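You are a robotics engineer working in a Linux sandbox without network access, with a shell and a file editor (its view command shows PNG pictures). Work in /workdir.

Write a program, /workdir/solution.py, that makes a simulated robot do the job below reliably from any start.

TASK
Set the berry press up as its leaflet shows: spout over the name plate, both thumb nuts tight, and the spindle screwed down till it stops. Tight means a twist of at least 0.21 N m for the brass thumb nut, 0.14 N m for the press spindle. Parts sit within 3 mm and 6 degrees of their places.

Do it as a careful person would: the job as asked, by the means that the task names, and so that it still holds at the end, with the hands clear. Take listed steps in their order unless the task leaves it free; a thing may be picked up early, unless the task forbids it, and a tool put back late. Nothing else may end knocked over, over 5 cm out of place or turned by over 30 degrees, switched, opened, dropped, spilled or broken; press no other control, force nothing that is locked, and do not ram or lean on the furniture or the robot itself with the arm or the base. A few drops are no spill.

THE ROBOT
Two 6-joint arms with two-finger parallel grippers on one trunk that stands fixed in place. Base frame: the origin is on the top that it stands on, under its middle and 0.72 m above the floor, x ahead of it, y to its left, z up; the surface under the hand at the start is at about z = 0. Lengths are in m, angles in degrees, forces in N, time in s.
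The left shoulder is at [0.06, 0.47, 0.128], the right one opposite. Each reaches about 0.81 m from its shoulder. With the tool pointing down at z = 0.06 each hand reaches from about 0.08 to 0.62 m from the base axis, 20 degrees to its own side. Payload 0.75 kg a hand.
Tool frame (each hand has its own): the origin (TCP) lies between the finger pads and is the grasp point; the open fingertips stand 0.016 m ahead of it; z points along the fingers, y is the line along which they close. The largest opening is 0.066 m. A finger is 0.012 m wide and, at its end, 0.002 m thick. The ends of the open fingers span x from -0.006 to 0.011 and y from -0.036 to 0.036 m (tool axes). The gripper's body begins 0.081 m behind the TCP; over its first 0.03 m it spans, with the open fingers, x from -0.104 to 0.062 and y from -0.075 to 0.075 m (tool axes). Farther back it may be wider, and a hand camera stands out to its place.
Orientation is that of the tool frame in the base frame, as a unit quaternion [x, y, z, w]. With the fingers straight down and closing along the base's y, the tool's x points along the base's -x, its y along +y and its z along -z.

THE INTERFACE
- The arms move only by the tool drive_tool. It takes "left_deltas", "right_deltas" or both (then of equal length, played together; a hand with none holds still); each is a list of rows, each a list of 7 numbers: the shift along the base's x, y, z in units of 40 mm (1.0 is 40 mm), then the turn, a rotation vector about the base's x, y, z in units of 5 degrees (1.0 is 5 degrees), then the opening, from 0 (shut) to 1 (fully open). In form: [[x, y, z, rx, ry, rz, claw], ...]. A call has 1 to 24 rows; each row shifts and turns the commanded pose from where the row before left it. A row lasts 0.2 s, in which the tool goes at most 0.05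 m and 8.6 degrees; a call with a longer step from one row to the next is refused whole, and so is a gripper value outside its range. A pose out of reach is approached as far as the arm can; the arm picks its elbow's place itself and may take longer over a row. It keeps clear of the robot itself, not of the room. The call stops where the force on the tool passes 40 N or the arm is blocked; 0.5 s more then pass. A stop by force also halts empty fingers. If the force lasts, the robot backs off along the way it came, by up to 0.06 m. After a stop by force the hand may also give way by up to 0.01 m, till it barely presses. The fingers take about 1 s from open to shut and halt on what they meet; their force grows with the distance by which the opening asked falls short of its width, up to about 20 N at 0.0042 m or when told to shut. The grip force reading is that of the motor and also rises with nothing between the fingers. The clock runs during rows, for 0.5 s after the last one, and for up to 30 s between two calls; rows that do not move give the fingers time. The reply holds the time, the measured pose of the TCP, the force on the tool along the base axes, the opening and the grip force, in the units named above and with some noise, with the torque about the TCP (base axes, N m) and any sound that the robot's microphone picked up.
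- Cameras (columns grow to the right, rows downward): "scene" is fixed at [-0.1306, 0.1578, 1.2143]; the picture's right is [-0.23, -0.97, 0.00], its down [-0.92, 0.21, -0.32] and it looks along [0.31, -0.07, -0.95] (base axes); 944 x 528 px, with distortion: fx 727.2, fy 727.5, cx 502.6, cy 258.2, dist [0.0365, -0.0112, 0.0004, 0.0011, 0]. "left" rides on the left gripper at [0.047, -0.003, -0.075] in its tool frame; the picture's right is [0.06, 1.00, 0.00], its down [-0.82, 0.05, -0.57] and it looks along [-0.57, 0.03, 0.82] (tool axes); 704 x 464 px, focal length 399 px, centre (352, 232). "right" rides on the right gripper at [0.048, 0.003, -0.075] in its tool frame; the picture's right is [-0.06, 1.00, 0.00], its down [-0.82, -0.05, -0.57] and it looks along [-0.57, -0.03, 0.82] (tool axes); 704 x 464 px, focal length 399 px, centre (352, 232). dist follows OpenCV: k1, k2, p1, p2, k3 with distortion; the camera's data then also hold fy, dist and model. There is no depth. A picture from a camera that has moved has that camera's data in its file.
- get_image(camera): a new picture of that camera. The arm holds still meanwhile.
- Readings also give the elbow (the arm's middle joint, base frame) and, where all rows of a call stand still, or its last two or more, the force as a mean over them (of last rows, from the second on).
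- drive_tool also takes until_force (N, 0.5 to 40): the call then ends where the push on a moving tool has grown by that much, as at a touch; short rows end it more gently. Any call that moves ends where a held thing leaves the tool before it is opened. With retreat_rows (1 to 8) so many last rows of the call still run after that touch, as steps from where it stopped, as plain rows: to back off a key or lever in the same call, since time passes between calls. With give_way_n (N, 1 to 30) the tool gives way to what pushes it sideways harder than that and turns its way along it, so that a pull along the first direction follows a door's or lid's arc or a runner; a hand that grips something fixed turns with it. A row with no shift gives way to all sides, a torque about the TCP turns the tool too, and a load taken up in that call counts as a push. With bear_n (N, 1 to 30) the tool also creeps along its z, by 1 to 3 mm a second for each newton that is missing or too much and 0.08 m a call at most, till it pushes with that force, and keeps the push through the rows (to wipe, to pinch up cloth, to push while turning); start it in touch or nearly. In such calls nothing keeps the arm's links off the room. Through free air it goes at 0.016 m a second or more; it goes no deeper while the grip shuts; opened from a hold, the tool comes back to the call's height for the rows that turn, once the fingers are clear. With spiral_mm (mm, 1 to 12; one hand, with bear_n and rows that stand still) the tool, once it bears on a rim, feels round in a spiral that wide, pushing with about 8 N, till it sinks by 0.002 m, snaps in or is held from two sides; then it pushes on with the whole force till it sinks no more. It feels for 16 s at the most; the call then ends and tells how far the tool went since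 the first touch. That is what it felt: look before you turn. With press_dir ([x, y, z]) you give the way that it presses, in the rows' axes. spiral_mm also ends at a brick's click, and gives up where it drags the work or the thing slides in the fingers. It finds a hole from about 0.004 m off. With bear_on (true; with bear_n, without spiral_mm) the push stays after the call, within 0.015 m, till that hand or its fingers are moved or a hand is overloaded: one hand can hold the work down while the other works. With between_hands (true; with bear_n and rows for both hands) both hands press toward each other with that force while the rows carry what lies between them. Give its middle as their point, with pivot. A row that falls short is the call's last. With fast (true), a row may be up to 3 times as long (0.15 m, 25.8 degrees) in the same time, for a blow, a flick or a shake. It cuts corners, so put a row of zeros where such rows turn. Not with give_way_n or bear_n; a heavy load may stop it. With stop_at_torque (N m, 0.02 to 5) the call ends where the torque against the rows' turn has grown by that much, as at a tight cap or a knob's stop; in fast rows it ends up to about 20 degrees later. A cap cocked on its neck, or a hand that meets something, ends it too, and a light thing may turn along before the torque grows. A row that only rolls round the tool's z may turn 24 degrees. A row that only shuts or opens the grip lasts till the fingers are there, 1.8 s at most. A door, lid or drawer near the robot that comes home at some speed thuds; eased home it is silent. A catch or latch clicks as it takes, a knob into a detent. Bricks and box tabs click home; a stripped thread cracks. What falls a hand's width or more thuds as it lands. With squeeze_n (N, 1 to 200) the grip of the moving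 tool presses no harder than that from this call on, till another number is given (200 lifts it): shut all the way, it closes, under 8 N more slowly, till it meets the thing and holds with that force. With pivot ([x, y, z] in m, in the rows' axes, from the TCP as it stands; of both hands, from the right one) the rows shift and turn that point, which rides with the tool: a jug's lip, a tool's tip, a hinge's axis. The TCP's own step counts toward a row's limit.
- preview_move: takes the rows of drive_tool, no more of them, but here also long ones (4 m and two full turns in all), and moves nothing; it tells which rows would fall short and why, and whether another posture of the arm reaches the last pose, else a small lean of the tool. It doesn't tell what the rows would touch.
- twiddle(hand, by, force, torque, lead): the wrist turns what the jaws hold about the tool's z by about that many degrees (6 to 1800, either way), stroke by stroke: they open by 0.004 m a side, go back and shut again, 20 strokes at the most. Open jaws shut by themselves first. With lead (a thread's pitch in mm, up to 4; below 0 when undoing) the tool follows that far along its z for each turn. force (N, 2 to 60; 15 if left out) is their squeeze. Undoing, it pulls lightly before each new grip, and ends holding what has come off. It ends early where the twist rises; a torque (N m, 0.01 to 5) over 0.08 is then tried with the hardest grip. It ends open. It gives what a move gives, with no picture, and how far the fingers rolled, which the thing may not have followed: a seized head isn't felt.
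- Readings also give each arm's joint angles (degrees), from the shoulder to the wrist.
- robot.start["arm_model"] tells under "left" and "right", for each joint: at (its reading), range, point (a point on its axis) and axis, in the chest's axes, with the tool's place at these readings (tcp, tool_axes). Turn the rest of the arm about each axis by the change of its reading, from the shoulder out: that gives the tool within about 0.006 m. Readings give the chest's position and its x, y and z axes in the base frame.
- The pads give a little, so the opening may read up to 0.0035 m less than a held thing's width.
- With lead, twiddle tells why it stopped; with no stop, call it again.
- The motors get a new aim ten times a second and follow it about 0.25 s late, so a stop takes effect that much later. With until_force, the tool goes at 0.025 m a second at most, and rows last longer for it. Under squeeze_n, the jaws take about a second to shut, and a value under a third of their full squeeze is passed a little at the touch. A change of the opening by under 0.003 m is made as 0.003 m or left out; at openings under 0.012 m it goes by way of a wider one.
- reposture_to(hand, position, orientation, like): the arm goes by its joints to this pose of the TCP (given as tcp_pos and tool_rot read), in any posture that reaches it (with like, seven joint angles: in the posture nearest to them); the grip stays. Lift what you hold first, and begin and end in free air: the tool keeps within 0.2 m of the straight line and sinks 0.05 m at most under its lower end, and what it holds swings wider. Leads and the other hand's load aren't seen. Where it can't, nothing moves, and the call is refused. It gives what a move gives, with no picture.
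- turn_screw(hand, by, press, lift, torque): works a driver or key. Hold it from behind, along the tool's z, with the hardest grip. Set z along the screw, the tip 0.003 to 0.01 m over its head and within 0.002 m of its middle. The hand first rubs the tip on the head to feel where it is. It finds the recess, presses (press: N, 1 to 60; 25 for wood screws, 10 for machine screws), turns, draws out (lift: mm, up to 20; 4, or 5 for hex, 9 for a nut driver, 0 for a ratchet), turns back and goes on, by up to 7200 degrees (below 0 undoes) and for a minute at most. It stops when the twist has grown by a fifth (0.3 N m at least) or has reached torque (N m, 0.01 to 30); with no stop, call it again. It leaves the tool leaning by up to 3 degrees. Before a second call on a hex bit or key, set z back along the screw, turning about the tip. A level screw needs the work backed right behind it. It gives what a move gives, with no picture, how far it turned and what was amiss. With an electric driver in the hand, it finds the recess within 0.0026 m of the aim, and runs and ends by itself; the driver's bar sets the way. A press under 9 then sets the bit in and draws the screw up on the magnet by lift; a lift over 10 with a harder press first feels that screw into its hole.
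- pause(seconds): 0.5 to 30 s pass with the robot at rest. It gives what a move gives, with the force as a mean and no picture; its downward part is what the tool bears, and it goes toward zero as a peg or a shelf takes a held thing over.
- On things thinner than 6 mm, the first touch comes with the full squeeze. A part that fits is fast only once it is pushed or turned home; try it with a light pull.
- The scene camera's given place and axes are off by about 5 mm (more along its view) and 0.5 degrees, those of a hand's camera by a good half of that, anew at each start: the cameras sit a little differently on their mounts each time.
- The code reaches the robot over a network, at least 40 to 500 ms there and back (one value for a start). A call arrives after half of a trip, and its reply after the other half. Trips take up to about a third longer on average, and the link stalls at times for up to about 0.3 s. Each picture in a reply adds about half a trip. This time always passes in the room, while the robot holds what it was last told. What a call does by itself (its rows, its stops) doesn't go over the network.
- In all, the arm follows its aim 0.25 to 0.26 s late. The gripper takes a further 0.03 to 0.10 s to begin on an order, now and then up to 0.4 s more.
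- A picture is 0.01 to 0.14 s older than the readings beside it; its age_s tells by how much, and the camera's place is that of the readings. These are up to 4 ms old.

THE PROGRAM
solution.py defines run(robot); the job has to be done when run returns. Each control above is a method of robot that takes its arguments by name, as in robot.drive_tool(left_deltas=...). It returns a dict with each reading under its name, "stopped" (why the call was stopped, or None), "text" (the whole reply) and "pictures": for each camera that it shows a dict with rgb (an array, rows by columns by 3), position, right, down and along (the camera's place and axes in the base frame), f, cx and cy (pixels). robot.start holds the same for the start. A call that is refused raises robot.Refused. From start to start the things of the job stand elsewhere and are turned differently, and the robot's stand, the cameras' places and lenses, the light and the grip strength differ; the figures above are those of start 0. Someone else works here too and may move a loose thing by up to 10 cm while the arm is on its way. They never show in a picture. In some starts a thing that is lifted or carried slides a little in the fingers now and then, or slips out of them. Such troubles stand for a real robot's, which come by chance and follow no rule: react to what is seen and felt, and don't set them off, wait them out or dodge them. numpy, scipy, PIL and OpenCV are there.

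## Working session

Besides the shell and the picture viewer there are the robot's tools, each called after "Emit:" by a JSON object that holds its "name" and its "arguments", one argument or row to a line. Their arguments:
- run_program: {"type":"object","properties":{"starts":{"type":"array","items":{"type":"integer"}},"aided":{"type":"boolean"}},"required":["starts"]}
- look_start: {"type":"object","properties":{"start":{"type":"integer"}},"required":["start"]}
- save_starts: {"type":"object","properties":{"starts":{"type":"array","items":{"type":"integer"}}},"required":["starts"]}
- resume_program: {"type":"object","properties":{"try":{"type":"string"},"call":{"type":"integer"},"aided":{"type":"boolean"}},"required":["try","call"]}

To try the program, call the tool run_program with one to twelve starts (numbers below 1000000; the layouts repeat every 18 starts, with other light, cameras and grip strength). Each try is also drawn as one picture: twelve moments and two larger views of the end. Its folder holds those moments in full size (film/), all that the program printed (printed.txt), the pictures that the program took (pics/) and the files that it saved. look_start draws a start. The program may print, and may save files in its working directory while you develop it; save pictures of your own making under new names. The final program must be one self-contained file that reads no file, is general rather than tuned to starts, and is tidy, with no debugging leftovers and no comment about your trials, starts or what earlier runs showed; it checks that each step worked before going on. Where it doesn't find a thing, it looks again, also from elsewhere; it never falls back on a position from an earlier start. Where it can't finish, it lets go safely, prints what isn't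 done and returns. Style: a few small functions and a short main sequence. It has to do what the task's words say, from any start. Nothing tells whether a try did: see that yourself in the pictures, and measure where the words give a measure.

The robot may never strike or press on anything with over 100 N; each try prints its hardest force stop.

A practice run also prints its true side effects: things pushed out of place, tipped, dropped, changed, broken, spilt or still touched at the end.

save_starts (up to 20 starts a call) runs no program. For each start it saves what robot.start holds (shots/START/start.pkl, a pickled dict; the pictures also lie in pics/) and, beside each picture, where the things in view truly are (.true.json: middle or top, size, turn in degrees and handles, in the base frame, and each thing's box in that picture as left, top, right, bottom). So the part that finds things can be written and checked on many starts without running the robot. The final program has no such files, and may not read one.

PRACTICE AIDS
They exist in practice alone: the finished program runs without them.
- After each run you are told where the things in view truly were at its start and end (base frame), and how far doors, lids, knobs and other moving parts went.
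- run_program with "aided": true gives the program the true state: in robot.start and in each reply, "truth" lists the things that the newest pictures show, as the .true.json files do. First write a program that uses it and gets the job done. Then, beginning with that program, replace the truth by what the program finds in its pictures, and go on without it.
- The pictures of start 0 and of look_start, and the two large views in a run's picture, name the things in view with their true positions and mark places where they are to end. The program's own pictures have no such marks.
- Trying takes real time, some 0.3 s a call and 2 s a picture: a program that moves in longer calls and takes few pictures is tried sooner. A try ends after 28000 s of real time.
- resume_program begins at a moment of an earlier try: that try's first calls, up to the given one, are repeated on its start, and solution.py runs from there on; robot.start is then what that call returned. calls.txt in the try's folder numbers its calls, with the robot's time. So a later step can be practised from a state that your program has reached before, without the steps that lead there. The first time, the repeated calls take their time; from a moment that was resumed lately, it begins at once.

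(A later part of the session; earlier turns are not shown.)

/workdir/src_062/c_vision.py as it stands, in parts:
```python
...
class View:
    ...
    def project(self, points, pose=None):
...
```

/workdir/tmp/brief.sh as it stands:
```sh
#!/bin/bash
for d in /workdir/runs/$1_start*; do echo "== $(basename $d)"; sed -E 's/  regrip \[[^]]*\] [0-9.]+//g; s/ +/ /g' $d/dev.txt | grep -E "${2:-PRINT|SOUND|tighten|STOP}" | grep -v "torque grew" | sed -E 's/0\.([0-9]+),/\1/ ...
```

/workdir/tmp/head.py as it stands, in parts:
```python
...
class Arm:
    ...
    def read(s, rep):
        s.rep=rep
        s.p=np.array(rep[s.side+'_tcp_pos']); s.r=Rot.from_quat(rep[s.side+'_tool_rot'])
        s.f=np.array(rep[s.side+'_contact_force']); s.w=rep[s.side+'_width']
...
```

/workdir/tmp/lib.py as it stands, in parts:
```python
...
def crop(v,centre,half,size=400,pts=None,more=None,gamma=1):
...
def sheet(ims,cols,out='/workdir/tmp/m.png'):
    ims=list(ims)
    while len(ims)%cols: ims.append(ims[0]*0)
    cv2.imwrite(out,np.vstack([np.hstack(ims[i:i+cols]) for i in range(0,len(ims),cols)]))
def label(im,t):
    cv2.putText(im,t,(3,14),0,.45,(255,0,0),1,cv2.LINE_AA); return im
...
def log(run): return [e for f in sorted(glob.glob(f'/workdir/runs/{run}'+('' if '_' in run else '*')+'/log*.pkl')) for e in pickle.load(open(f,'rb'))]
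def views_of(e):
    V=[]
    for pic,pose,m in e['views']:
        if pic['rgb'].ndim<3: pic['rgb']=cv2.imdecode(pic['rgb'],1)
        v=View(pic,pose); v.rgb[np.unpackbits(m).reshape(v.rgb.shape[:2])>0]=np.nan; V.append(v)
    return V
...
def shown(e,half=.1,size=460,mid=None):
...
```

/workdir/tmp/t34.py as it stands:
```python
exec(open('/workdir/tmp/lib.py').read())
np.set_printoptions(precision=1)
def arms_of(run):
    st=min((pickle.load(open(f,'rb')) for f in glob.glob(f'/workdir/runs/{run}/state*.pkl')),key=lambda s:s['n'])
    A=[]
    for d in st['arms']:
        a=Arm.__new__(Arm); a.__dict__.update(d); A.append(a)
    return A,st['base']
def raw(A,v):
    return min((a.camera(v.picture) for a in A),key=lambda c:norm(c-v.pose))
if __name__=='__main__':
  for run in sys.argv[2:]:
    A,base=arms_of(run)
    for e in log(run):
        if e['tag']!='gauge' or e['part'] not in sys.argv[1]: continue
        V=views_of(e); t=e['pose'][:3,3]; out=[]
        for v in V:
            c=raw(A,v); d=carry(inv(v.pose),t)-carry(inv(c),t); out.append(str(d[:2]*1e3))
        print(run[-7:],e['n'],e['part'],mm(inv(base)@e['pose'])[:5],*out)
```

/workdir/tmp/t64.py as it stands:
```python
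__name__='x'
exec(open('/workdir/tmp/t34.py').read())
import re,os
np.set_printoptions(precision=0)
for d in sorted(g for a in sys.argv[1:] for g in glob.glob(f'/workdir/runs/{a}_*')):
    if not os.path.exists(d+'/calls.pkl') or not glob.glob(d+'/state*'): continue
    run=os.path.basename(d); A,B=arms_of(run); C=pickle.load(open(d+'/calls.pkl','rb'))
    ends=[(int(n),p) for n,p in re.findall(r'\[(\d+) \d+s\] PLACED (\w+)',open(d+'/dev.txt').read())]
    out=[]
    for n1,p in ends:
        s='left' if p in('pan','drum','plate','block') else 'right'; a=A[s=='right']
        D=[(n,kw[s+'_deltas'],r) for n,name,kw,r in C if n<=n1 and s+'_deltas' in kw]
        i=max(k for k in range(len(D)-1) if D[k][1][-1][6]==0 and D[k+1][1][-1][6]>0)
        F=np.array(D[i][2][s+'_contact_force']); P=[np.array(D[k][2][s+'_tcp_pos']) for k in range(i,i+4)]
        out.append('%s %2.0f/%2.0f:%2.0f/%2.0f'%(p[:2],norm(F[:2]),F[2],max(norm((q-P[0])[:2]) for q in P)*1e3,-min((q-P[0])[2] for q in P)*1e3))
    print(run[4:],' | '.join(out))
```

Emit:
{"name": "run_program", "arguments": {
  "starts": [89,90,91,92,93,94,95,96,97,98,99,118]
}}

```text
start 89: the program ran to its end; ended at 1598 s after 1022 calls; force stops 0; side effects: none; picture: runs/064_start89/film.png
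truly, at the start (base frame, m): juice pan middle [0.219, 0.176, 0.013], turned -87.0 degrees; slatted press drum middle [0.213, 0.399, 0.038], turned -94.0 degrees; pressing plate middle [0.364, 0.321, 0.018], turned -116.0 degrees; pressure block middle [0.367, 0.072, 0.02], turned -120.0 degrees; red yoke middle [0.061, -0.185, 0.012], turned -128.0 degrees; oak column middle [0.315, -0.28, 0.082], turned -88.0 degrees; oak column middle [0.317, -0.34, 0.082], turned -88.0 degrees; press spindle middle [0.321, -0.425, 0.047], turned -88.0 degrees; brass thumb nut middle [0.326, -0.185, 0.008], turned -122.0 degrees; brass thumb nut middle [0.208, -0.259, 0.008], turned -106.0 degrees; carousel leaflet middle [0.496, -0.456, 0.133], turned 86.0 degrees; spindle holder middle [0.318, -0.355, 0.023], turned -88.0 degrees; green cross middle [0.679, -0.409, 0.006], turned 131.0 degrees
truly, at the end (base frame, m): juice pan middle [0.24, -0.018, 0.037], turned -96.0 degrees; slatted press drum middle [0.256, -0.018, 0.066], turned -145.0 degrees; pressing plate middle [0.256, -0.017, 0.096], turned -135.0 degrees; pressure block middle [0.255, -0.017, 0.11], turned -93.0 degrees; red yoke middle [0.256, -0.018, 0.148], turned -94.0 degrees; oak column middle [0.263, 0.071, 0.08], turned -16.0 degrees; oak column middle [0.25, -0.105, 0.08], turned -1.0 degrees; press spindle middle [0.256, -0.018, 0.174], turned -64.0 degrees; brass thumb nut middle [0.262, 0.07, 0.162], turned 180.0 degrees; brass thumb nut middle [0.25, -0.106, 0.162], turned -70.0 degrees; spindle holder middle [0.318, -0.355, 0.023], turned -88.0 degrees

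start 90: the program ran to its end; ended at 1628 s after 964 calls; force stops 0; side effects: none; picture: runs/064_start90/film.png
truly, at the start (base frame, m): juice pan middle [0.17, 0.199, 0.013], turned -102.0 degrees; slatted press drum middle [0.213, 0.406, 0.038], turned -96.0 degrees; pressing plate middle [0.386, 0.297, 0.018], turned -108.0 degrees; pressure block middle [0.355, 0.16, 0.02], turned -90.0 degrees; red yoke middle [0.181, -0.3, 0.012], turned -96.0 degrees; oak column middle [0.325, -0.305, 0.082], turned -99.0 degrees; oak column middle [0.316, -0.365, 0.082], turned -99.0 degrees; press spindle middle [0.303, -0.449, 0.047], turned -99.0 degrees; brass thumb nut middle [0.274, -0.213, 0.008], turned -94.0 degrees; brass thumb nut middle [0.369, -0.23, 0.008], turned -120.0 degrees; carousel leaflet middle [0.485, -0.46, 0.133], turned 85.0 degrees; spindle holder middle [0.314, -0.38, 0.023], turned -99.0 degrees; green cross middle [0.668, -0.415, 0.006], turned 130.0 degrees; sheep turntable middle [0.682, -0.255, 0.084], turned 85.0 degrees
truly, at the end (base frame, m): juice pan middle [0.234, -0.018, 0.037], turned -95.0 degrees; slatted press drum middle [0.25, -0.02, 0.066], turned -144.0 degrees; pressing plate middle [0.25, -0.02, 0.096], turned -128.0 degrees; pressure block middle [0.249, -0.021, 0.11], turned -4.0 degrees; red yoke middle [0.25, -0.02, 0.148], turned -95.0 degrees; oak column middle [0.242, -0.106, 0.08], turned -60.0 degrees; oak column middle [0.256, 0.069, 0.08], turned -135.0 degrees; press spindle middle [0.25, -0.02, 0.174], turned -63.0 degrees; brass thumb nut middle [0.257, 0.069, 0.162], turned -127.0 degrees; brass thumb nut middle [0.242, -0.106, 0.162], turned -68.0 degrees; spindle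 holder middle [0.314, -0.379, 0.023], turned -99.0 degrees

start 91: the program ran to its end; ended at 1686 s after 1008 calls; force stops 0; side effects: none; picture: runs/064_start91/film.png
truly, at the start (base frame, m): juice pan middle [0.144, 0.212, 0.013], turned -98.0 degrees; slatted press drum middle [0.252, 0.371, 0.038], turned -83.0 degrees; pressing plate middle [0.357, 0.347, 0.018], turned -117.0 degrees; pressure block middle [0.385, 0.245, 0.02], turned -47.0 degrees; red yoke middle [0.182, -0.282, 0.012], turned -66.0 degrees; oak column middle [0.406, -0.228, 0.082], turned -91.0 degrees; oak column middle [0.404, -0.288, 0.082], turned -91.0 degrees; press spindle middle [0.403, -0.373, 0.047], turned -91.0 degrees; brass thumb nut middle [0.393, -0.126, 0.008], turned -78.0 degrees; brass thumb nut middle [0.309, -0.164, 0.008], turned -92.0 degrees; spindle holder middle [0.404, -0.303, 0.023], turned -91.0 degrees; carousel leaflet middle [0.586, -0.371, 0.133], turned 97.0 degrees
truly, at the end (base frame, m): juice pan middle [0.251, 0.014, 0.037], turned -84.0 degrees; slatted press drum middle [0.268, 0.014, 0.066], turned -156.0 degrees; pressing plate middle [0.267, 0.015, 0.096], turned -125.0 degrees; pressure block middle [0.267, 0.015, 0.11], turned -83.0 degrees; red yoke middle [0.266, 0.013, 0.148], turned -83.0 degrees; oak column middle [0.276, -0.073, 0.08], turned -113.0 degrees; oak column middle [0.256, 0.102, 0.08], turned -111.0 degrees; press spindle middle [0.266, 0.013, 0.174], turned -39.0 degrees; brass thumb nut middle [0.277, -0.073, 0.162], turned -91.0 degrees; brass thumb nut middle [0.256, 0.101, 0.162], turned -120.0 degrees; spindle holder middle [0.404, -0.303, 0.023], turned -91.0 degrees

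start 92: the program ran to its end; ended at 1726 s after 941 calls; force stops 0; side effects: none; picture: runs/064_start92/film.png
truly, at the start (base frame, m): juice pan middle [0.177, 0.124, 0.013], turned -126.0 degrees; slatted press drum middle [0.301, 0.391, 0.038], turned -73.0 degrees; pressing plate middle [0.444, 0.274, 0.018], turned -105.0 degrees; pressure block middle [0.413, 0.131, 0.02], turned -51.0 degrees; red yoke middle [0.113, -0.181, 0.012], turned -118.0 degrees; oak column middle [0.32, -0.255, 0.082], turned -97.0 degrees; oak column middle [0.313, -0.315, 0.082], turned -97.0 degrees; press spindle middle [0.303, -0.399, 0.047], turned -97.0 degrees; brass thumb nut middle [0.214, -0.256, 0.008], turned -72.0 degrees; brass thumb nut middle [0.174, -0.354, 0.008], turned -91.0 degrees; spindle holder middle [0.311, -0.33, 0.023], turned -97.0 degrees; press leaflet middle [0.615, 0.313, 0.133], turned -100.0 degrees; carousel leaflet middle [0.463, -0.487, 0.133], turned 80.0 degrees
truly, at the end (base frame, m): juice pan middle [0.252, -0.024, 0.037], turned -100.0 degrees; slatted press drum middle [0.267, -0.028, 0.066], turned -121.0 degrees; pressing plate middle [0.267, -0.027, 0.096], turned -115.0 degrees; pressure block middle [0.267, -0.027, 0.11], turned -10.0 degrees; red yoke middle [0.268, -0.026, 0.148], turned -100.0 degrees; oak column middle [0.283, 0.059, 0.08], turned -48.0 degrees; oak column middle [0.253, -0.113, 0.08], turned -2.0 degrees; press spindle middle [0.268, -0.026, 0.174], turned -100.0 degrees; brass thumb nut middle [0.253, -0.113, 0.162], turned -41.0 degrees; brass thumb nut middle [0.283, 0.06, 0.162], turned 47.0 degrees; spindle holder middle [0.311, -0.33, 0.023], turned -97.0 degrees
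Trying again: the block was not found.

start 93: the program ran to its end; ended at 1548 s after 934 calls; force stops 0; side effects: none; picture: runs/064_start93/film.png
truly, at the start (base frame, m): juice pan middle [0.13, 0.238, 0.013], turned -80.0 degrees; slatted press drum middle [0.228, 0.396, 0.038], turned -100.0 degrees; pressing plate middle [0.37, 0.37, 0.018], turned -100.0 degrees; pressure block middle [0.326, 0.144, 0.02], turned -109.0 degrees; red yoke middle [0.119, -0.186, 0.012], turned -95.0 degrees; oak column middle [0.321, -0.279, 0.082], turned -85.0 degrees; oak column middle [0.325, -0.339, 0.082], turned -85.0 degrees; press spindle middle [0.332, -0.424, 0.047], turned -85.0 degrees; brass thumb nut middle [0.266, -0.16, 0.008], turned -116.0 degrees; brass thumb nut middle [0.204, -0.233, 0.008], turned -59.0 degrees; spindle holder middle [0.327, -0.354, 0.023], turned -85.0 degrees; carousel leaflet middle [0.49, -0.429, 0.133], turned 88.0 degrees; press leaflet middle [0.533, 0.404, 0.133], turned -92.0 degrees
truly, at the end (base frame, m): juice pan middle [0.217, 0.002, 0.037], turned -93.0 degrees; slatted press drum middle [0.235, 0.001, 0.066], turned -165.0 degrees; pressing plate middle [0.234, 0.0, 0.096], turned -110.0 degrees; pressure block middle [0.234, 0.0, 0.11], turned -92.0 degrees; red yoke middle [0.233, 0.0, 0.148], turned -92.0 degrees; oak column middle [0.23, -0.087, 0.08], turned -42.0 degrees; oak column middle [0.238, 0.089, 0.08], turned -116.0 degrees; press spindle middle [0.332, -0.424, 0.047], turned -85.0 degrees; brass thumb nut middle [0.237, 0.089, 0.162], turned -95.0 degrees; brass thumb nut middle [0.213, -0.249, 0.015], turned 31.0 degrees; spindle holder middle [0.326, -0.354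, 0.023], turned -85.0 degrees
Trying again: the block is not under the hand.
Trying again: the nut slipped out of the fingers.
Trying again: the nut is no longer where it was seen.
Trying again: the nut is no longer where it was seen.
Trying again: the nut is no longer where it was seen.
Trying again: the nut is no longer where it was seen.
Trying again: the nut is no longer where it was seen.
Trying again: the nut is no longer where it was seen.
Trying again: the nut is no longer where it was seen.
Trying again: the nut is no longer where it was seen.
Trying again: the nut is no longer where it was seen.
Stopped: the nut could not be set.
Not set: nut, spindle
Not tight: nut, spindle

start 94: the program ran to its end; ended at 1550 s after 987 calls; force stops 0; side effects: none; picture: runs/064_start94/film.png
truly, at the start (base frame, m): juice pan middle [0.14, 0.194, 0.013], turned -85.0 degrees; slatted press drum middle [0.307, 0.401, 0.038], turned -80.0 degrees; pressing plate middle [0.433, 0.288, 0.018], turned -109.0 degrees; pressure block middle [0.333, 0.16, 0.02], turned -61.0 degrees; red yoke middle [0.126, -0.149, 0.012], turned -94.0 degrees; oak column middle [0.298, -0.278, 0.082], turned -101.0 degrees; oak column middle [0.286, -0.337, 0.082], turned -101.0 degrees; press spindle middle [0.269, -0.42, 0.047], turned -101.0 degrees; brass thumb nut middle [0.294, -0.192, 0.008], turned -64.0 degrees; brass thumb nut middle [0.176, -0.289, 0.008], turned -94.0 degrees; spindle holder middle [0.283, -0.352, 0.023], turned -101.0 degrees; carousel leaflet middle [0.425, -0.47, 0.133], turned 78.0 degrees
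truly, at the end (base frame, m): juice pan middle [0.23, 0.0, 0.037], turned -102.0 degrees; slatted press drum middle [0.246, -0.003, 0.066], turned -148.0 degrees; pressing plate middle [0.246, -0.003, 0.096], turned -136.0 degrees; pressure block middle [0.246, -0.004, 0.11], turned -12.0 degrees; red yoke middle [0.246, -0.003, 0.148], turned -102.0 degrees; oak column middle [0.263, 0.083, 0.08], turned -40.0 degrees; oak column middle [0.227, -0.09, 0.08], turned -8.0 degrees; press spindle middle [0.246, -0.003, 0.174], turned -117.0 degrees; brass thumb nut middle [0.264, 0.083, 0.162], turned -43.0 degrees; brass thumb nut middle [0.228, -0.089, 0.162], turned -67.0 degrees; spindle holder middle [0.283, -0.351, 0.023], turned -101.0 degrees; carousel leaflet middle [0.425, -0.47, 0.133], turned 78.0 degrees
Trying again: the pan is not under the hand.

start 95: the program ran to its end; ended at 1569 s after 1001 calls; force stops 0; side effects: none; picture: runs/064_start95/film.png
truly, at the start (base frame, m): juice pan middle [0.158, 0.201, 0.013], turned -124.0 degrees; slatted press drum middle [0.255, 0.43, 0.038], turned -90.0 degrees; pressing plate middle [0.431, 0.355, 0.018], turned -103.0 degrees; pressure block middle [0.451, 0.158, 0.02], turned -81.0 degrees; red yoke middle [0.116, -0.214, 0.012], turned -91.0 degrees; oak column middle [0.346, -0.251, 0.082], turned -93.0 degrees; oak column middle [0.343, -0.311, 0.082], turned -93.0 degrees; press spindle middle [0.338, -0.396, 0.047], turned -93.0 degrees; brass thumb nut middle [0.257, -0.187, 0.008], turned -114.0 degrees; brass thumb nut middle [0.176, -0.301, 0.008], turned -80.0 degrees; spindle holder middle [0.342, -0.326, 0.023], turned -93.0 degrees; carousel leaflet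 middle [0.502, -0.428, 0.133], turned 85.0 degrees
truly, at the end (base frame, m): juice pan middle [0.254, 0.018, 0.037], turned -96.0 degrees; slatted press drum middle [0.272, 0.015, 0.066], turned -165.0 degrees; pressing plate middle [0.271, 0.014, 0.096], turned -110.0 degrees; pressure block middle [0.27, 0.015, 0.11], turned -96.0 degrees; red yoke middle [0.271, 0.016, 0.148], turned -95.0 degrees; oak column middle [0.279, 0.104, 0.08], turned -21.0 degrees; oak column middle [0.263, -0.071, 0.08], turned 2.0 degrees; press spindle middle [0.271, 0.016, 0.174], turned -51.0 degrees; brass thumb nut middle [0.263, -0.072, 0.162], turned -158.0 degrees; brass thumb nut middle [0.279, 0.103, 0.162], turned -8.0 degrees; spindle holder middle [0.341, -0.327, 0.023], turned -93.0 degrees

start 96: the program ran to its end; ended at 1787 s after 1140 calls; force stops 0; side effects: none; picture: runs/064_start96/film.png
truly, at the start (base frame, m): juice pan middle [0.137, 0.166, 0.013], turned -91.0 degrees; slatted press drum middle [0.216, 0.419, 0.038], turned -119.0 degrees; pressing plate middle [0.303, 0.22, 0.018], turned -99.0 degrees; pressure block middle [0.439, 0.134, 0.02], turned -124.0 degrees; red yoke middle [0.133, -0.23, 0.012], turned -111.0 degrees; oak column middle [0.324, -0.256, 0.082], turned -106.0 degrees; oak column middle [0.307, -0.314, 0.082], turned -106.0 degrees; press spindle middle [0.283, -0.396, 0.047], turned -106.0 degrees; brass thumb nut middle [0.257, -0.172, 0.008], turned -111.0 degrees; brass thumb nut middle [0.227, -0.242, 0.008], turned -132.0 degrees; carousel leaflet middle [0.471, -0.45, 0.133], turned 83.0 degrees; spindle holder middle [0.303, -0.329, 0.023], turned -106.0 degrees; press leaflet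 middle [0.598, 0.381, 0.133], turned -97.0 degrees
truly, at the end (base frame, m): juice pan middle [0.243, 0.004, 0.037], turned -98.0 degrees; slatted press drum middle [0.258, 0.002, 0.066], turned -166.0 degrees; pressing plate middle [0.257, 0.002, 0.096], turned -107.0 degrees; pressure block middle [0.258, 0.003, 0.11], turned -97.0 degrees; red yoke middle [0.257, 0.001, 0.148], turned -98.0 degrees; oak column middle [0.245, -0.086, 0.08], turned -85.0 degrees; oak column middle [0.269, 0.09, 0.08], turned -115.0 degrees; press spindle middle [0.257, 0.001, 0.174], turned -98.0 degrees; brass thumb nut middle [0.246, -0.085, 0.162], turned -14.0 degrees; brass thumb nut middle [0.269, 0.089, 0.162], turned -74.0 degrees; spindle holder middle [0.302, -0.328, 0.023], turned -106.0 degrees
Trying again: the pan is not under the hand.
Trying again: the yoke slipped out of the fingers.
Trying again: the yoke is not under the hand.

start 97: the program ran to its end; ended at 1721 s after 1125 calls; force stops 0; side effects: none; picture: runs/064_start97/film.png
truly, at the start (base frame, m): juice pan middle [0.119, 0.168, 0.013], turned -114.0 degrees; slatted press drum middle [0.282, 0.393, 0.038], turned -123.0 degrees; pressing plate middle [0.381, 0.367, 0.018], turned -91.0 degrees; pressure block middle [0.35, 0.163, 0.02], turned -52.0 degrees; red yoke middle [0.1, -0.171, 0.012], turned -103.0 degrees; oak column middle [0.34, -0.237, 0.082], turned -87.0 degrees; oak column middle [0.343, -0.296, 0.082], turned -87.0 degrees; press spindle middle [0.347, -0.381, 0.047], turned -87.0 degrees; brass thumb nut middle [0.24, -0.217, 0.008], turned -90.0 degrees; brass thumb nut middle [0.18, -0.286, 0.008], turned -67.0 degrees; spindle holder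 middle [0.343, -0.311, 0.023], turned -87.0 degrees
truly, at the end (base frame, m): juice pan middle [0.239, 0.003, 0.037], turned -91.0 degrees; slatted press drum middle [0.256, 0.003, 0.066], turned 160.0 degrees; pressing plate middle [0.255, 0.003, 0.096], turned -110.0 degrees; pressure block middle [0.256, 0.003, 0.11], turned 0.0 degrees; red yoke middle [0.255, 0.001, 0.148], turned -90.0 degrees; oak column middle [0.256, -0.086, 0.08], turned -12.0 degrees; oak column middle [0.255, 0.089, 0.08], turned -113.0 degrees; press spindle middle [0.255, 0.001, 0.174], turned -61.0 degrees; brass thumb nut middle [0.255, 0.09, 0.162], turned -33.0 degrees; brass thumb nut middle [0.256, -0.086, 0.162], turned 0.0 degrees; spindle holder middle [0.343, -0.312, 0.023], turned -88.0 degrees
Trying again: the plate slipped out of the fingers.
Trying again: the nut slipped out of the fingers.

start 98: the program ran to its end; ended at 1686 s after 1117 calls; force stops 0; side effects: none; picture: runs/064_start98/film.png
truly, at the start (base frame, m): juice pan middle [0.149, 0.177, 0.013], turned -126.0 degrees; slatted press drum middle [0.279, 0.394, 0.038], turned -112.0 degrees; pressing plate middle [0.4, 0.315, 0.018], turned -95.0 degrees; pressure block middle [0.359, 0.107, 0.02], turned -65.0 degrees; red yoke middle [0.119, -0.133, 0.012], turned -61.0 degrees; oak column middle [0.31, -0.303, 0.082], turned -98.0 degrees; oak column middle [0.302, -0.363, 0.082], turned -98.0 degrees; press spindle middle [0.291, -0.447, 0.047], turned -98.0 degrees; brass thumb nut middle [0.24, -0.199, 0.008], turned -71.0 degrees; brass thumb nut middle [0.215, -0.273, 0.008], turned -88.0 degrees; spindle holder middle [0.3, -0.378, 0.023], turned -98.0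 degrees; carousel leaflet middle [0.471, -0.463, 0.133], turned 83.0 degrees
truly, at the end (base frame, m): juice pan middle [0.235, -0.011, 0.037], turned -98.0 degrees; slatted press drum middle [0.249, -0.014, 0.066], turned -165.0 degrees; pressing plate middle [0.249, -0.014, 0.096], turned -117.0 degrees; pressure block middle [0.248, -0.014, 0.11], turned 83.0 degrees; red yoke middle [0.249, -0.015, 0.148], turned -97.0 degrees; oak column middle [0.26, 0.073, 0.08], turned -14.0 degrees; oak column middle [0.24, -0.103, 0.08], turned -59.0 degrees; press spindle middle [0.249, -0.015, 0.174], turned -51.0 degrees; brass thumb nut middle [0.24, -0.102, 0.162], turned -41.0 degrees; brass thumb nut middle [0.26, 0.073, 0.162], turned -41.0 degrees; spindle holder middle [0.3, -0.378, 0.023], turned -98.0 degrees

start 99: the program ran to its end; ended at 1638 s after 1098 calls; force stops 0; side effects: none; picture: runs/064_start99/film.png
truly, at the start (base frame, m): juice pan middle [0.155, 0.226, 0.013], turned -116.0 degrees; slatted press drum middle [0.287, 0.374, 0.038], turned -110.0 degrees; pressing plate middle [0.419, 0.269, 0.018], turned -120.0 degrees; pressure block middle [0.399, 0.167, 0.02], turned -112.0 degrees; red yoke middle [0.078, -0.231, 0.012], turned -76.0 degrees; oak column middle [0.279, -0.31, 0.082], turned -115.0 degrees; oak column middle [0.253, -0.364, 0.082], turned -115.0 degrees; press spindle middle [0.218, -0.441, 0.047], turned -115.0 degrees; brass thumb nut middle [0.315, -0.181, 0.008], turned -124.0 degrees; brass thumb nut middle [0.168, -0.316, 0.008], turned -125.0 degrees; spindle holder middle [0.247, -0.378, 0.023], turned -115.0 degrees; carousel leaflet middle [0.387, -0.519, 0.133],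 turned 76.0 degrees; sheep turntable middle [0.614, -0.349, 0.084], turned 76.0 degrees; green cross middle [0.575, -0.504, 0.006], turned 121.0 degrees; press leaflet middle [0.608, 0.292, 0.133], turned -104.0 degrees
truly, at the end (base frame, m): juice pan middle [0.211, -0.042, 0.037], turned -105.0 degrees; slatted press drum middle [0.226, -0.047, 0.066], turned -153.0 degrees; pressing plate middle [0.226, -0.046, 0.096], turned -148.0 degrees; pressure block middle [0.225, -0.047, 0.11], turned -104.0 degrees; red yoke middle [0.226, -0.046, 0.148], turned -104.0 degrees; oak column middle [0.247, 0.039, 0.08], turned -59.0 degrees; oak column middle [0.205, -0.131, 0.08], turned -73.0 degrees; press spindle middle [0.226, -0.046, 0.174], turned -105.0 degrees; brass thumb nut middle [0.205, -0.131, 0.162], turned -67.0 degrees; brass thumb nut middle [0.247, 0.04, 0.162], turned -94.0 degrees; spindle holder middle [0.246, -0.379, 0.023], turned -115.0 degrees; carousel leaflet middle [0.387, -0.519, 0.133], turned 76.0 degrees
Trying again: the spindle slipped out of the fingers.
Trying again: the spindle was not found.

start 118: the program ran to its end; ended at 1735 s after 1034 calls; force stops 0; side effects: none; picture: runs/064_start118/film.png
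truly, at the start (base frame, m): juice pan middle [0.177, 0.225, 0.013], turned -115.0 degrees; slatted press drum middle [0.231, 0.439, 0.038], turned -70.0 degrees; pressing plate middle [0.355, 0.37, 0.018], turned -96.0 degrees; pressure block middle [0.439, 0.102, 0.02], turned -60.0 degrees; red yoke middle [0.1, -0.119, 0.012], turned -76.0 degrees; oak column middle [0.287, -0.228, 0.082], turned -88.0 degrees; oak column middle [0.289, -0.288, 0.082], turned -88.0 degrees; press spindle middle [0.292, -0.373, 0.047], turned -88.0 degrees; brass thumb nut middle [0.346, -0.138, 0.008], turned -115.0 degrees; brass thumb nut middle [0.128, -0.282, 0.008], turned -88.0 degrees; spindle holder middle [0.29, -0.303, 0.023], turned -88.0 degrees
truly, at the end (base frame, m): juice pan middle [0.237, 0.015, 0.037], turned -101.0 degrees; slatted press drum middle [0.251, 0.011, 0.066], turned -123.0 degrees; pressing plate middle [0.252, 0.01, 0.096], turned -132.0 degrees; pressure block middle [0.252, 0.01, 0.11], turned -10.0 degrees; red yoke middle [0.252, 0.01, 0.148], turned -101.0 degrees; oak column middle [0.269, 0.097, 0.08], turned -23.0 degrees; oak column middle [0.236, -0.076, 0.08], turned -9.0 degrees; press spindle middle [0.252, 0.01, 0.174], turned -84.0 degrees; brass thumb nut middle [0.236, -0.076, 0.162], turned -45.0 degrees; brass thumb nut middle [0.269, 0.097, 0.162], turned 45.0 degrees; spindle holder middle [0.29, -0.303, 0.023], turned -88.0 degrees; carousel leaflet middle [0.441, -0.452, 0.133], turned 79.0 degrees
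Trying again: the block was not found.
```

```bash
cd /workdir; rm -rf src_064; cp -r src src_064; python3 tmp/t64.py 064; tmp/brief.sh 064 "TURNED|MEM|SOUND" 60 | sed -E 's/\[[0-9]+ [0-9]+s\]//' | tr '\n' ' ' | sed 's/==/\n/g'; echo; sed -E 's/ +/ /g' runs/064_start93/dev.txt | sed -n '/nut slipped/,$p' | cut -c1-150 | head -14; python3 - <<'E'
exec(open('/workdir/tmp/lib.py').read())
L=[e for e in log('064_start93') if e['tag'] in('close','survey')]
c=[e for e in L if e['tag']=='close'][-3:]; s=[e for e in L if e['tag']=='survey'][-3:]
ims=[im for e in c for im in shown(e,.04,300,.01)]
t=c[0]['pose'][:3,3]+(0,0,.01)
for e in s:
    for v in views_of(e):
        u=v.project(t)
        if 0<u[0]<704 and 0<u[1]<464: ims.append(label(crop(v,t,.04,300),str(e['n'])))
sheet(ims,5)
E
```

```text
start118 pa  3/-2: 3/-0 | dr  2/-4: 2/-0 | pl  3/-0: 2/ 0 | bl  1/ 1: 1/-0 | co  3/ 1: 1/-0 | co  1/-0: 3/-0 | yo  2/-5: 2/-0 | nu  4/-0: 1/-0 | nu  3/-2: 1/-0 | sp  4/ 4: 1/ 1
start89 pa  5/-1: 1/-0 | dr  1/-4: 1/-0 | pl  1/-1: 1/-0 | bl  2/-2: 1/-0 | co  1/-1: 1/ 0 | co  5/-2: 2/ 1 | yo  1/-4: 2/-0 | nu  4/ 1: 0/-0 | nu  1/-1: 0/-0 | sp  2/-4: 1/-0
start90 pa  3/ 0: 5/-0 | dr  2/-2: 2/-0 | pl  1/-0: 1/-0 | bl  2/-2: 1/-0 | co  3/-1: 2/ 1 | co  1/ 0: 3/-0 | yo  4/-0: 2/-0 | nu  1/-1: 1/-0 | nu  1/ 0: 0/-0 | sp  7/-3: 2/ 0
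start91 pa  4/-3: 3/-0 | dr  3/-5: 1/-0 | pl  3/ 0: 1/ 0 | bl  0/-0: 1/-0 | co  3/ 0: 1/-0 | co  7/ 1: 1/-0 | yo  5/-3: 2/ 0 | nu  2/ 5: 1/ 1 | nu  0/-1: 1/-0 | sp  1/ 3: 1/ 0
start92 pa  4/-3: 2/-0 | dr  3/-5: 5/-0 | pl  1/ 0: 1/-0 | bl  1/ 3: 1/-0 | co  3/-2: 2/-0 | co  1/-1: 1/-0 | yo  1/-1: 1/-0 | nu  5/ 6: 1/ 0 | nu  2/-0: 0/ 0 | sp  4/-4: 1/-0
start93 pa  3/-1: 2/ 0 | dr  1/-3: 2/ 0 | pl  1/ 1: 2/-0 | bl  1/-0: 1/-0 | co  1/-1: 2/ 0 | co  1/-0: 2/ 0 | yo  2/-0: 1/-0 | nu  2/ 3: 1/ 0
start94 pa  5/-3: 2/-0 | dr  1/-4: 2/-0 | pl  4/-2: 1/-0 | bl  3/ 6: 2/ 1 | co  5/ 0: 2/-0 | co  5/-4: 1/-0 | yo  6/ 0: 2/ 1 | nu  2/-3: 1/-0 | nu  3/-7: 2/-0 | sp  1/-1: 1/-0
start95 pa  2/-2: 1/-0 | dr  2/-4: 2/-0 | pl  2/-2: 3/-0 | bl  1/ 3: 1/-0 | co  1/ 1: 1/-0 | co  1/-0: 2/-0 | yo  4/ 1: 1/ 0 | nu  8/-9: 5/-0 | nu  1/ 0: 1/-0 | sp  1/ 3: 1/-0
start96 pa  5/-1: 2/-0 | dr  2/-4: 2/-0 | pl  2/-2: 1/-0 | bl  4/ 2: 1/-0 | co  5/-2: 2/-0 | co  3/-3: 1/ 0 | yo  2/-0: 1/-0 | nu  4/ 0: 1/ 2 | nu  2/ 4: 0/-0 | sp  6/ 4: 2/-0
start97 pa  2/ 0: 1/-0 | dr  1/-4: 2/-0 | pl  2/-0: 3/-0 | bl  2/-2: 1/-0 | co  4/-5: 1/-0 | co  3/-0: 4/-0 | yo  3/-4: 2/-0 | nu  2/-1: 3/-0 | nu  2/-2: 2/ 1 | sp  1/-10: 1/-0
start98 pa  2/-3: 6/-0 | dr  3/-4: 1/-0 | pl  1/-1: 1/-0 | bl  2/-1: 1/-0 | co  4/ 5: 2/ 0 | co  1/-0: 3/ 0 | yo  2/ 2: 1/ 0 | nu  7/ 3: 2/ 2 | nu  3/ 2: 2/-0 | sp  5/ 9: 1/ 2
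start99 pa  1/-2: 6/-0 | dr  3/-6: 3/-0 | pl  3/-2: 2/-0 | bl  5/ 0: 1/ 0 | co  5/-0: 1/-0 | co  2/-1: 1/-0 | yo  1/-1: 2/ 0 | nu  3/-1: 2/-0 | nu  3/-5: 3/-0 | sp  1/-1: 1/ 0

 064_start118  TURNED -2161  TURNED 2173  TURNED -1467  MEM 292 
 064_start89  TURNED -2169  TURNED 2172  TURNED 1454  MEM 291 
 064_start90  TURNED -2159  TURNED 2152  TURNED 1453  MEM 290 
 064_start91  TURNED -2216  TURNED 2186  TURNED -1439  MEM 291 
 064_start92  TURNED -2160  TURNED 2166  TURNED 1438  MEM 292 
 064_start93  TURNED -2139  MEM 292 
 064_start94  TURNED -2159  TURNED 2195  TURNED 1452  MEM 289 
 064_start95  TURNED -2170  TURNED 2501  TURNED -1439  MEM 292 
 064_start96  TURNED -2214  TURNED 2224  TURNED -1439  MEM 293 
 064_start97  SOUND ['heard: thud']  SOUND ['heard: thud']  TURNED -2188  TURNED 2158  TURNED -1453  MEM 293 
 064_start98  TURNED -2185  TURNED 2167  TURNED 1435  MEM 289 
 064_start99  TURNED -2157  TURNED 2248  TURNED 1439  MEM 291 
[738 1236s] PRINT Trying again: the nut slipped out of the fingers.
[755 1260s] survey nut:(207 -257 0.70) spindle:(330 -424 0.82)
[758 1268s] close [-2. 3.4 -0.6 0. 0. -3.4] 0.56
[758 1268s] PRINT Trying again: the nut is no longer where it was seen.
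[777 1296s] survey nut:(204 -255 0.76) spindle:(333 -424 0.95)
[780 1304s] close [ 0.8 -0.7 -1.3 -0. 0. 7.7] 0.57
[780 1304s] PRINT Trying again: the nut is no longer where it was seen.
[797 1328s] survey nut:(206 -256 0.78) spindle:(332 -424 0.96)
[800 1336s] close [-4.8 -3.4 -0.2 -0. 0. 0.8] 0.56
[800 1336s] PRINT Trying again: the nut is no longer where it was seen.
[817 1359s] survey nut:(208 -257 0.69) spindle:(330 -424 0.85)
[820 1367s] close [-1.6 0.5 0.4 -0. 0. -3.1] 0.54
[820 1367s] PRINT Trying again: the nut is no longer where it was seen.
[839 1395s] survey nut:(205 -255 0.76) spindle:(333 -424 0.96)
```

View /workdir/tmp/m.png

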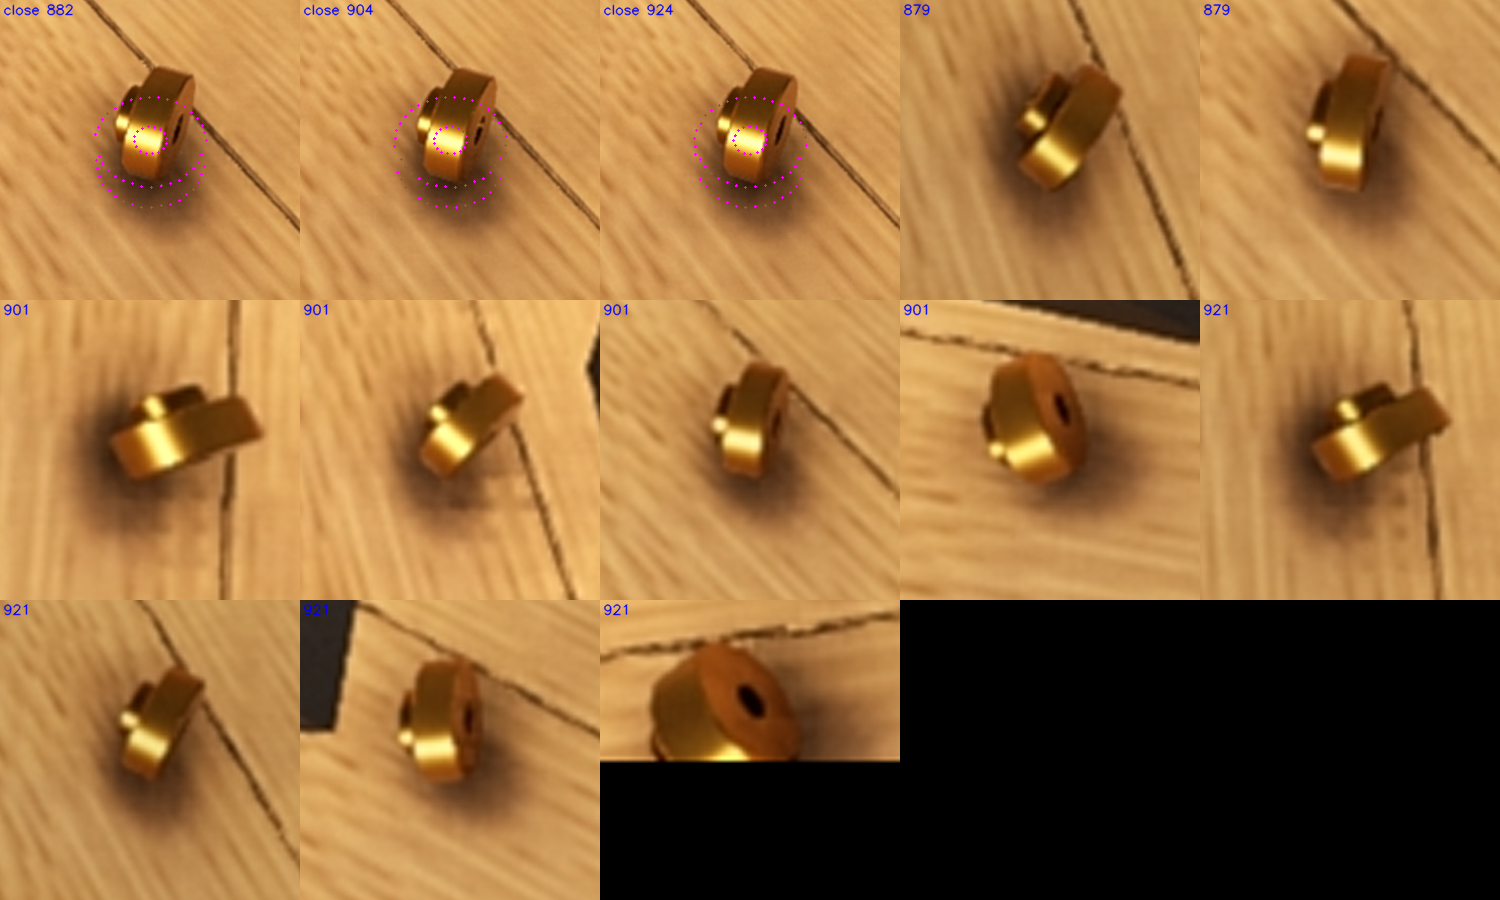

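```bash
cd /workdir && grep -h "slipped" runs/0{33,35,36,38,40,55,62,64}_*/printed.txt | sort | uniq -c; grep -l "spindle slipped" runs/*/printed.txt; cat dev/drop.py | head -40; grep -H -i "spindle" runs/039_*/dev.txt | grep -v -E "survey|plan" | cut -c1-200
```

```text
      2 Trying again: the block slipped out of the fingers.
      2 Trying again: the drum slipped out of the fingers.
     10 Trying again: the nut slipped out of the fingers.
      3 Trying again: the pan slipped out of the fingers.
      1 Trying again: the plate slipped out of the fingers.
      2 Trying again: the spindle slipped out of the fingers.
      1 Trying again: the yoke slipped out of the fingers.
runs/036_start34/printed.txt
runs/064_start99/printed.txt
def run(robot):
    bench, _ = begin(robot)
    rng = np.random.default_rng(int(abs(robot.start['pictures']['scene']['position'][0]) * 1e5))
    try:
        find_base(bench)
        for arm, parts in ((bench.right, (NUT, YOKE, COLUMN, SPINDLE, NUT, COLUMN)), (bench.left, (BLOCK, PLATE, DRUM))):
            for part in parts:
                try:
                    arm.restate()
                    pose, posts = find_loose(bench, arm, part, 0)
                    pick(arm, part, pose, bench.seat(0.1), posts)
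                    h = rng.uniform(0.035, 0.15)
                    lift(arm, h)
                    arm.grip(arm.width + 0.008); arm.grip(OPENING)
                    say('DROPPED', part.name, round(h, 3))
                except Trouble as t:
                    say('TROUBLE', t)
                travel(arm, perch(arm))
            for k in (0, 1):
                T = {}
                look = arm.look
                def spy():
                    v = look()
                    for t in SPY[0].truth: T[t['name'], tuple(np.round(t['centre'], 2))] = t
                    return v
                arm.look = spy; survey(bench, arm, *SURVEYS[k]); del arm.look
                LOG[-1]['truth'] = list(T.values()); LOG[-1]['side'] = arm.side
                if k: say('TRUTH', *[f"{t['name'].split()[-1]} {t['centre']} tilt {t['tilt']};" for t in T.values() if t['name'].split()[-1] in PARTS])
            travel(arm, perch(arm))
        checkpoint(bench)
    finally:
        finish()
runs/039_start1/dev.txt:[146 281s] DROPPED spindle 0.038
runs/039_start1/dev.txt:[219 414s] TRUTH pan [0.144, 0.212, 0.013] tilt 0; block [0.385, 0.245, 0.02] tilt 0; yoke [0.182, -0.282, 0.012] tilt 0; column [0.405, -0.23, 0.082] tilt 0; column [0.404, -0
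runs/039_start1/dev.txt:[318 599s] TRUTH pan [0.144, 0.212, 0.013] tilt 0; drum [0.232, 0.474, 0.038] tilt 0; plate [0.358, 0.349, 0.018] tilt 0; block [0.385, 0.261, 0.021] tilt 90; yoke [0.182, -0.2
runs/039_start12/dev.txt:[147 231s] DROPPED spindle 0.093
runs/039_start12/dev.txt:[220 343s] TRUTH pan [0.107, 0.227, 0.013] tilt 0; drum [0.234, 0.434, 0.038] tilt 0; plate [0.372, 0.339, 0.018] tilt 0; block [0.37, 0.22, 0.02] tilt 0; yoke [0.113, -0.177,
runs/039_start12/dev.txt:[319 486s] TRUTH pan [0.107, 0.227, 0.013] tilt 0; drum [0.251, 0.452, 0.038] tilt 0; plate [0.37, 0.339, 0.018] tilt 0; block [0.368, 0.218, 0.02] tilt 0; yoke [0.113, -0.177
runs/039_start15/dev.txt:[145 275s] DROPPED spindle 0.134
runs/039_start15/dev.txt:[216 403s] TRUTH pan [0.125, 0.211, 0.013] tilt 0; drum [0.277, 0.366, 0.038] tilt 0; plate [0.377, 0.256, 0.018] tilt 0; block [0.396, 0.085, 0.02] tilt 0; yoke [0.01, -0.251
runs/039_start15/dev.txt:[318 593s] TRUTH pan [0.125, 0.211, 0.013] tilt 0; drum [0.321, 0.354, 0.038] tilt 0; plate [0.373, 0.262, 0.018] tilt 0; block [0.39, 0.106, 0.02] tilt 0; yoke [0.01, -0.251,
runs/039_start20/dev.txt:[150 235s] DROPPED spindle 0.071
runs/039_start20/dev.txt:[222 345s] TRUTH pan [0.177, 0.124, 0.013] tilt 0; drum [0.301, 0.391, 0.038] tilt 0; plate [0.444, 0.274, 0.018] tilt 0; block [0.413, 0.131, 0.02] tilt 0; yoke [0.094, -0.16
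runs/039_start20/dev.txt:[311 490s] TRUTH pan [0.177, 0.124, 0.013] tilt 0; drum [0.302, 0.399, 0.038] tilt 0; plate [0.447, 0.28, 0.018] tilt 0; block [0.413, 0.131, 0.02] tilt 0; yoke [0.094, -0.166
runs/039_start3/dev.txt:[151 275s] DROPPED spindle 0.061
runs/039_start3/dev.txt:[228 413s] TRUTH pan [0.131, 0.238, 0.013] tilt 0; drum [0.228, 0.396, 0.038] tilt 0; plate [0.37, 0.37, 0.018] tilt 0; block [0.326, 0.144, 0.02] tilt 0; yoke [0.117, -0.186, 
runs/039_start3/dev.txt:[327 589s] TRUTH pan [0.131, 0.238, 0.013] tilt 0; drum [0.231, 0.413, 0.038] tilt 0; plate [0.369, 0.368, 0.018] tilt 0; block [0.324, 0.145, 0.02] tilt 0; yoke [0.117, -0.186
runs/039_start8/dev.txt:[134 234s] DROPPED spindle 0.103
runs/039_start8/dev.txt:[207 351s] TRUTH pan [0.149, 0.177, 0.013] tilt 0; drum [0.279, 0.394, 0.038] tilt 0; plate [0.4, 0.315, 0.018] tilt 0; block [0.359, 0.107, 0.02] tilt 0; yoke [0.032, -0.174, 
runs/039_start8/dev.txt:[310 524s] TRUTH pan [0.149, 0.177, 0.013] tilt 0; drum [0.286, 0.409, 0.038] tilt 0; plate [0.399, 0.321, 0.018] tilt 0; block [0.378, 0.11, 0.02] tilt 0; yoke [0.032, -0.174,
```

```bash
cd /workdir && for d in runs/039_*; do echo $d $(grep TRUTH $d/dev.txt | head -1 | grep -o "spindle [^;]*;"); done; ls runs/039_*/state*; python3 - <<'E'
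exec(open('/workdir/tmp/lib.py').read())
ims=[]
for run in ('039_start1','039_start12','039_start15','039_start20','039_start3','039_start8'):
  for e in log(run):
    if e.get('side')=='right':
      for t in e['truth']:
        if t['name']=='press spindle' and t['tilt']>5:
          for v in views_of(e):
            u=v.project(np.array(t['centre']))
            if 0<u[0]<704 and 0<u[1]<464: ims.append(label(crop(v,t['centre'],.11,330),run))
sheet(ims,4)
E
```

```text
runs/039_start1 spindle [0.401, -0.374, 0.047] tilt 0;
runs/039_start12 spindle [0.376, -0.338, 0.047] tilt 0;
runs/039_start15 spindle [0.195, -0.368, 0.047] tilt 8;
runs/039_start20 spindle [0.303, -0.399, 0.047] tilt 0;
runs/039_start3 spindle [0.332, -0.424, 0.047] tilt 0;
runs/039_start8 spindle [0.332, -0.451, 0.029] tilt 55;
runs/039_start1/state319.pkl
runs/039_start12/state320.pkl
runs/039_start15/state319.pkl
runs/039_start20/state312.pkl
runs/039_start3/state328.pkl
runs/039_start8/state311.pkl
```

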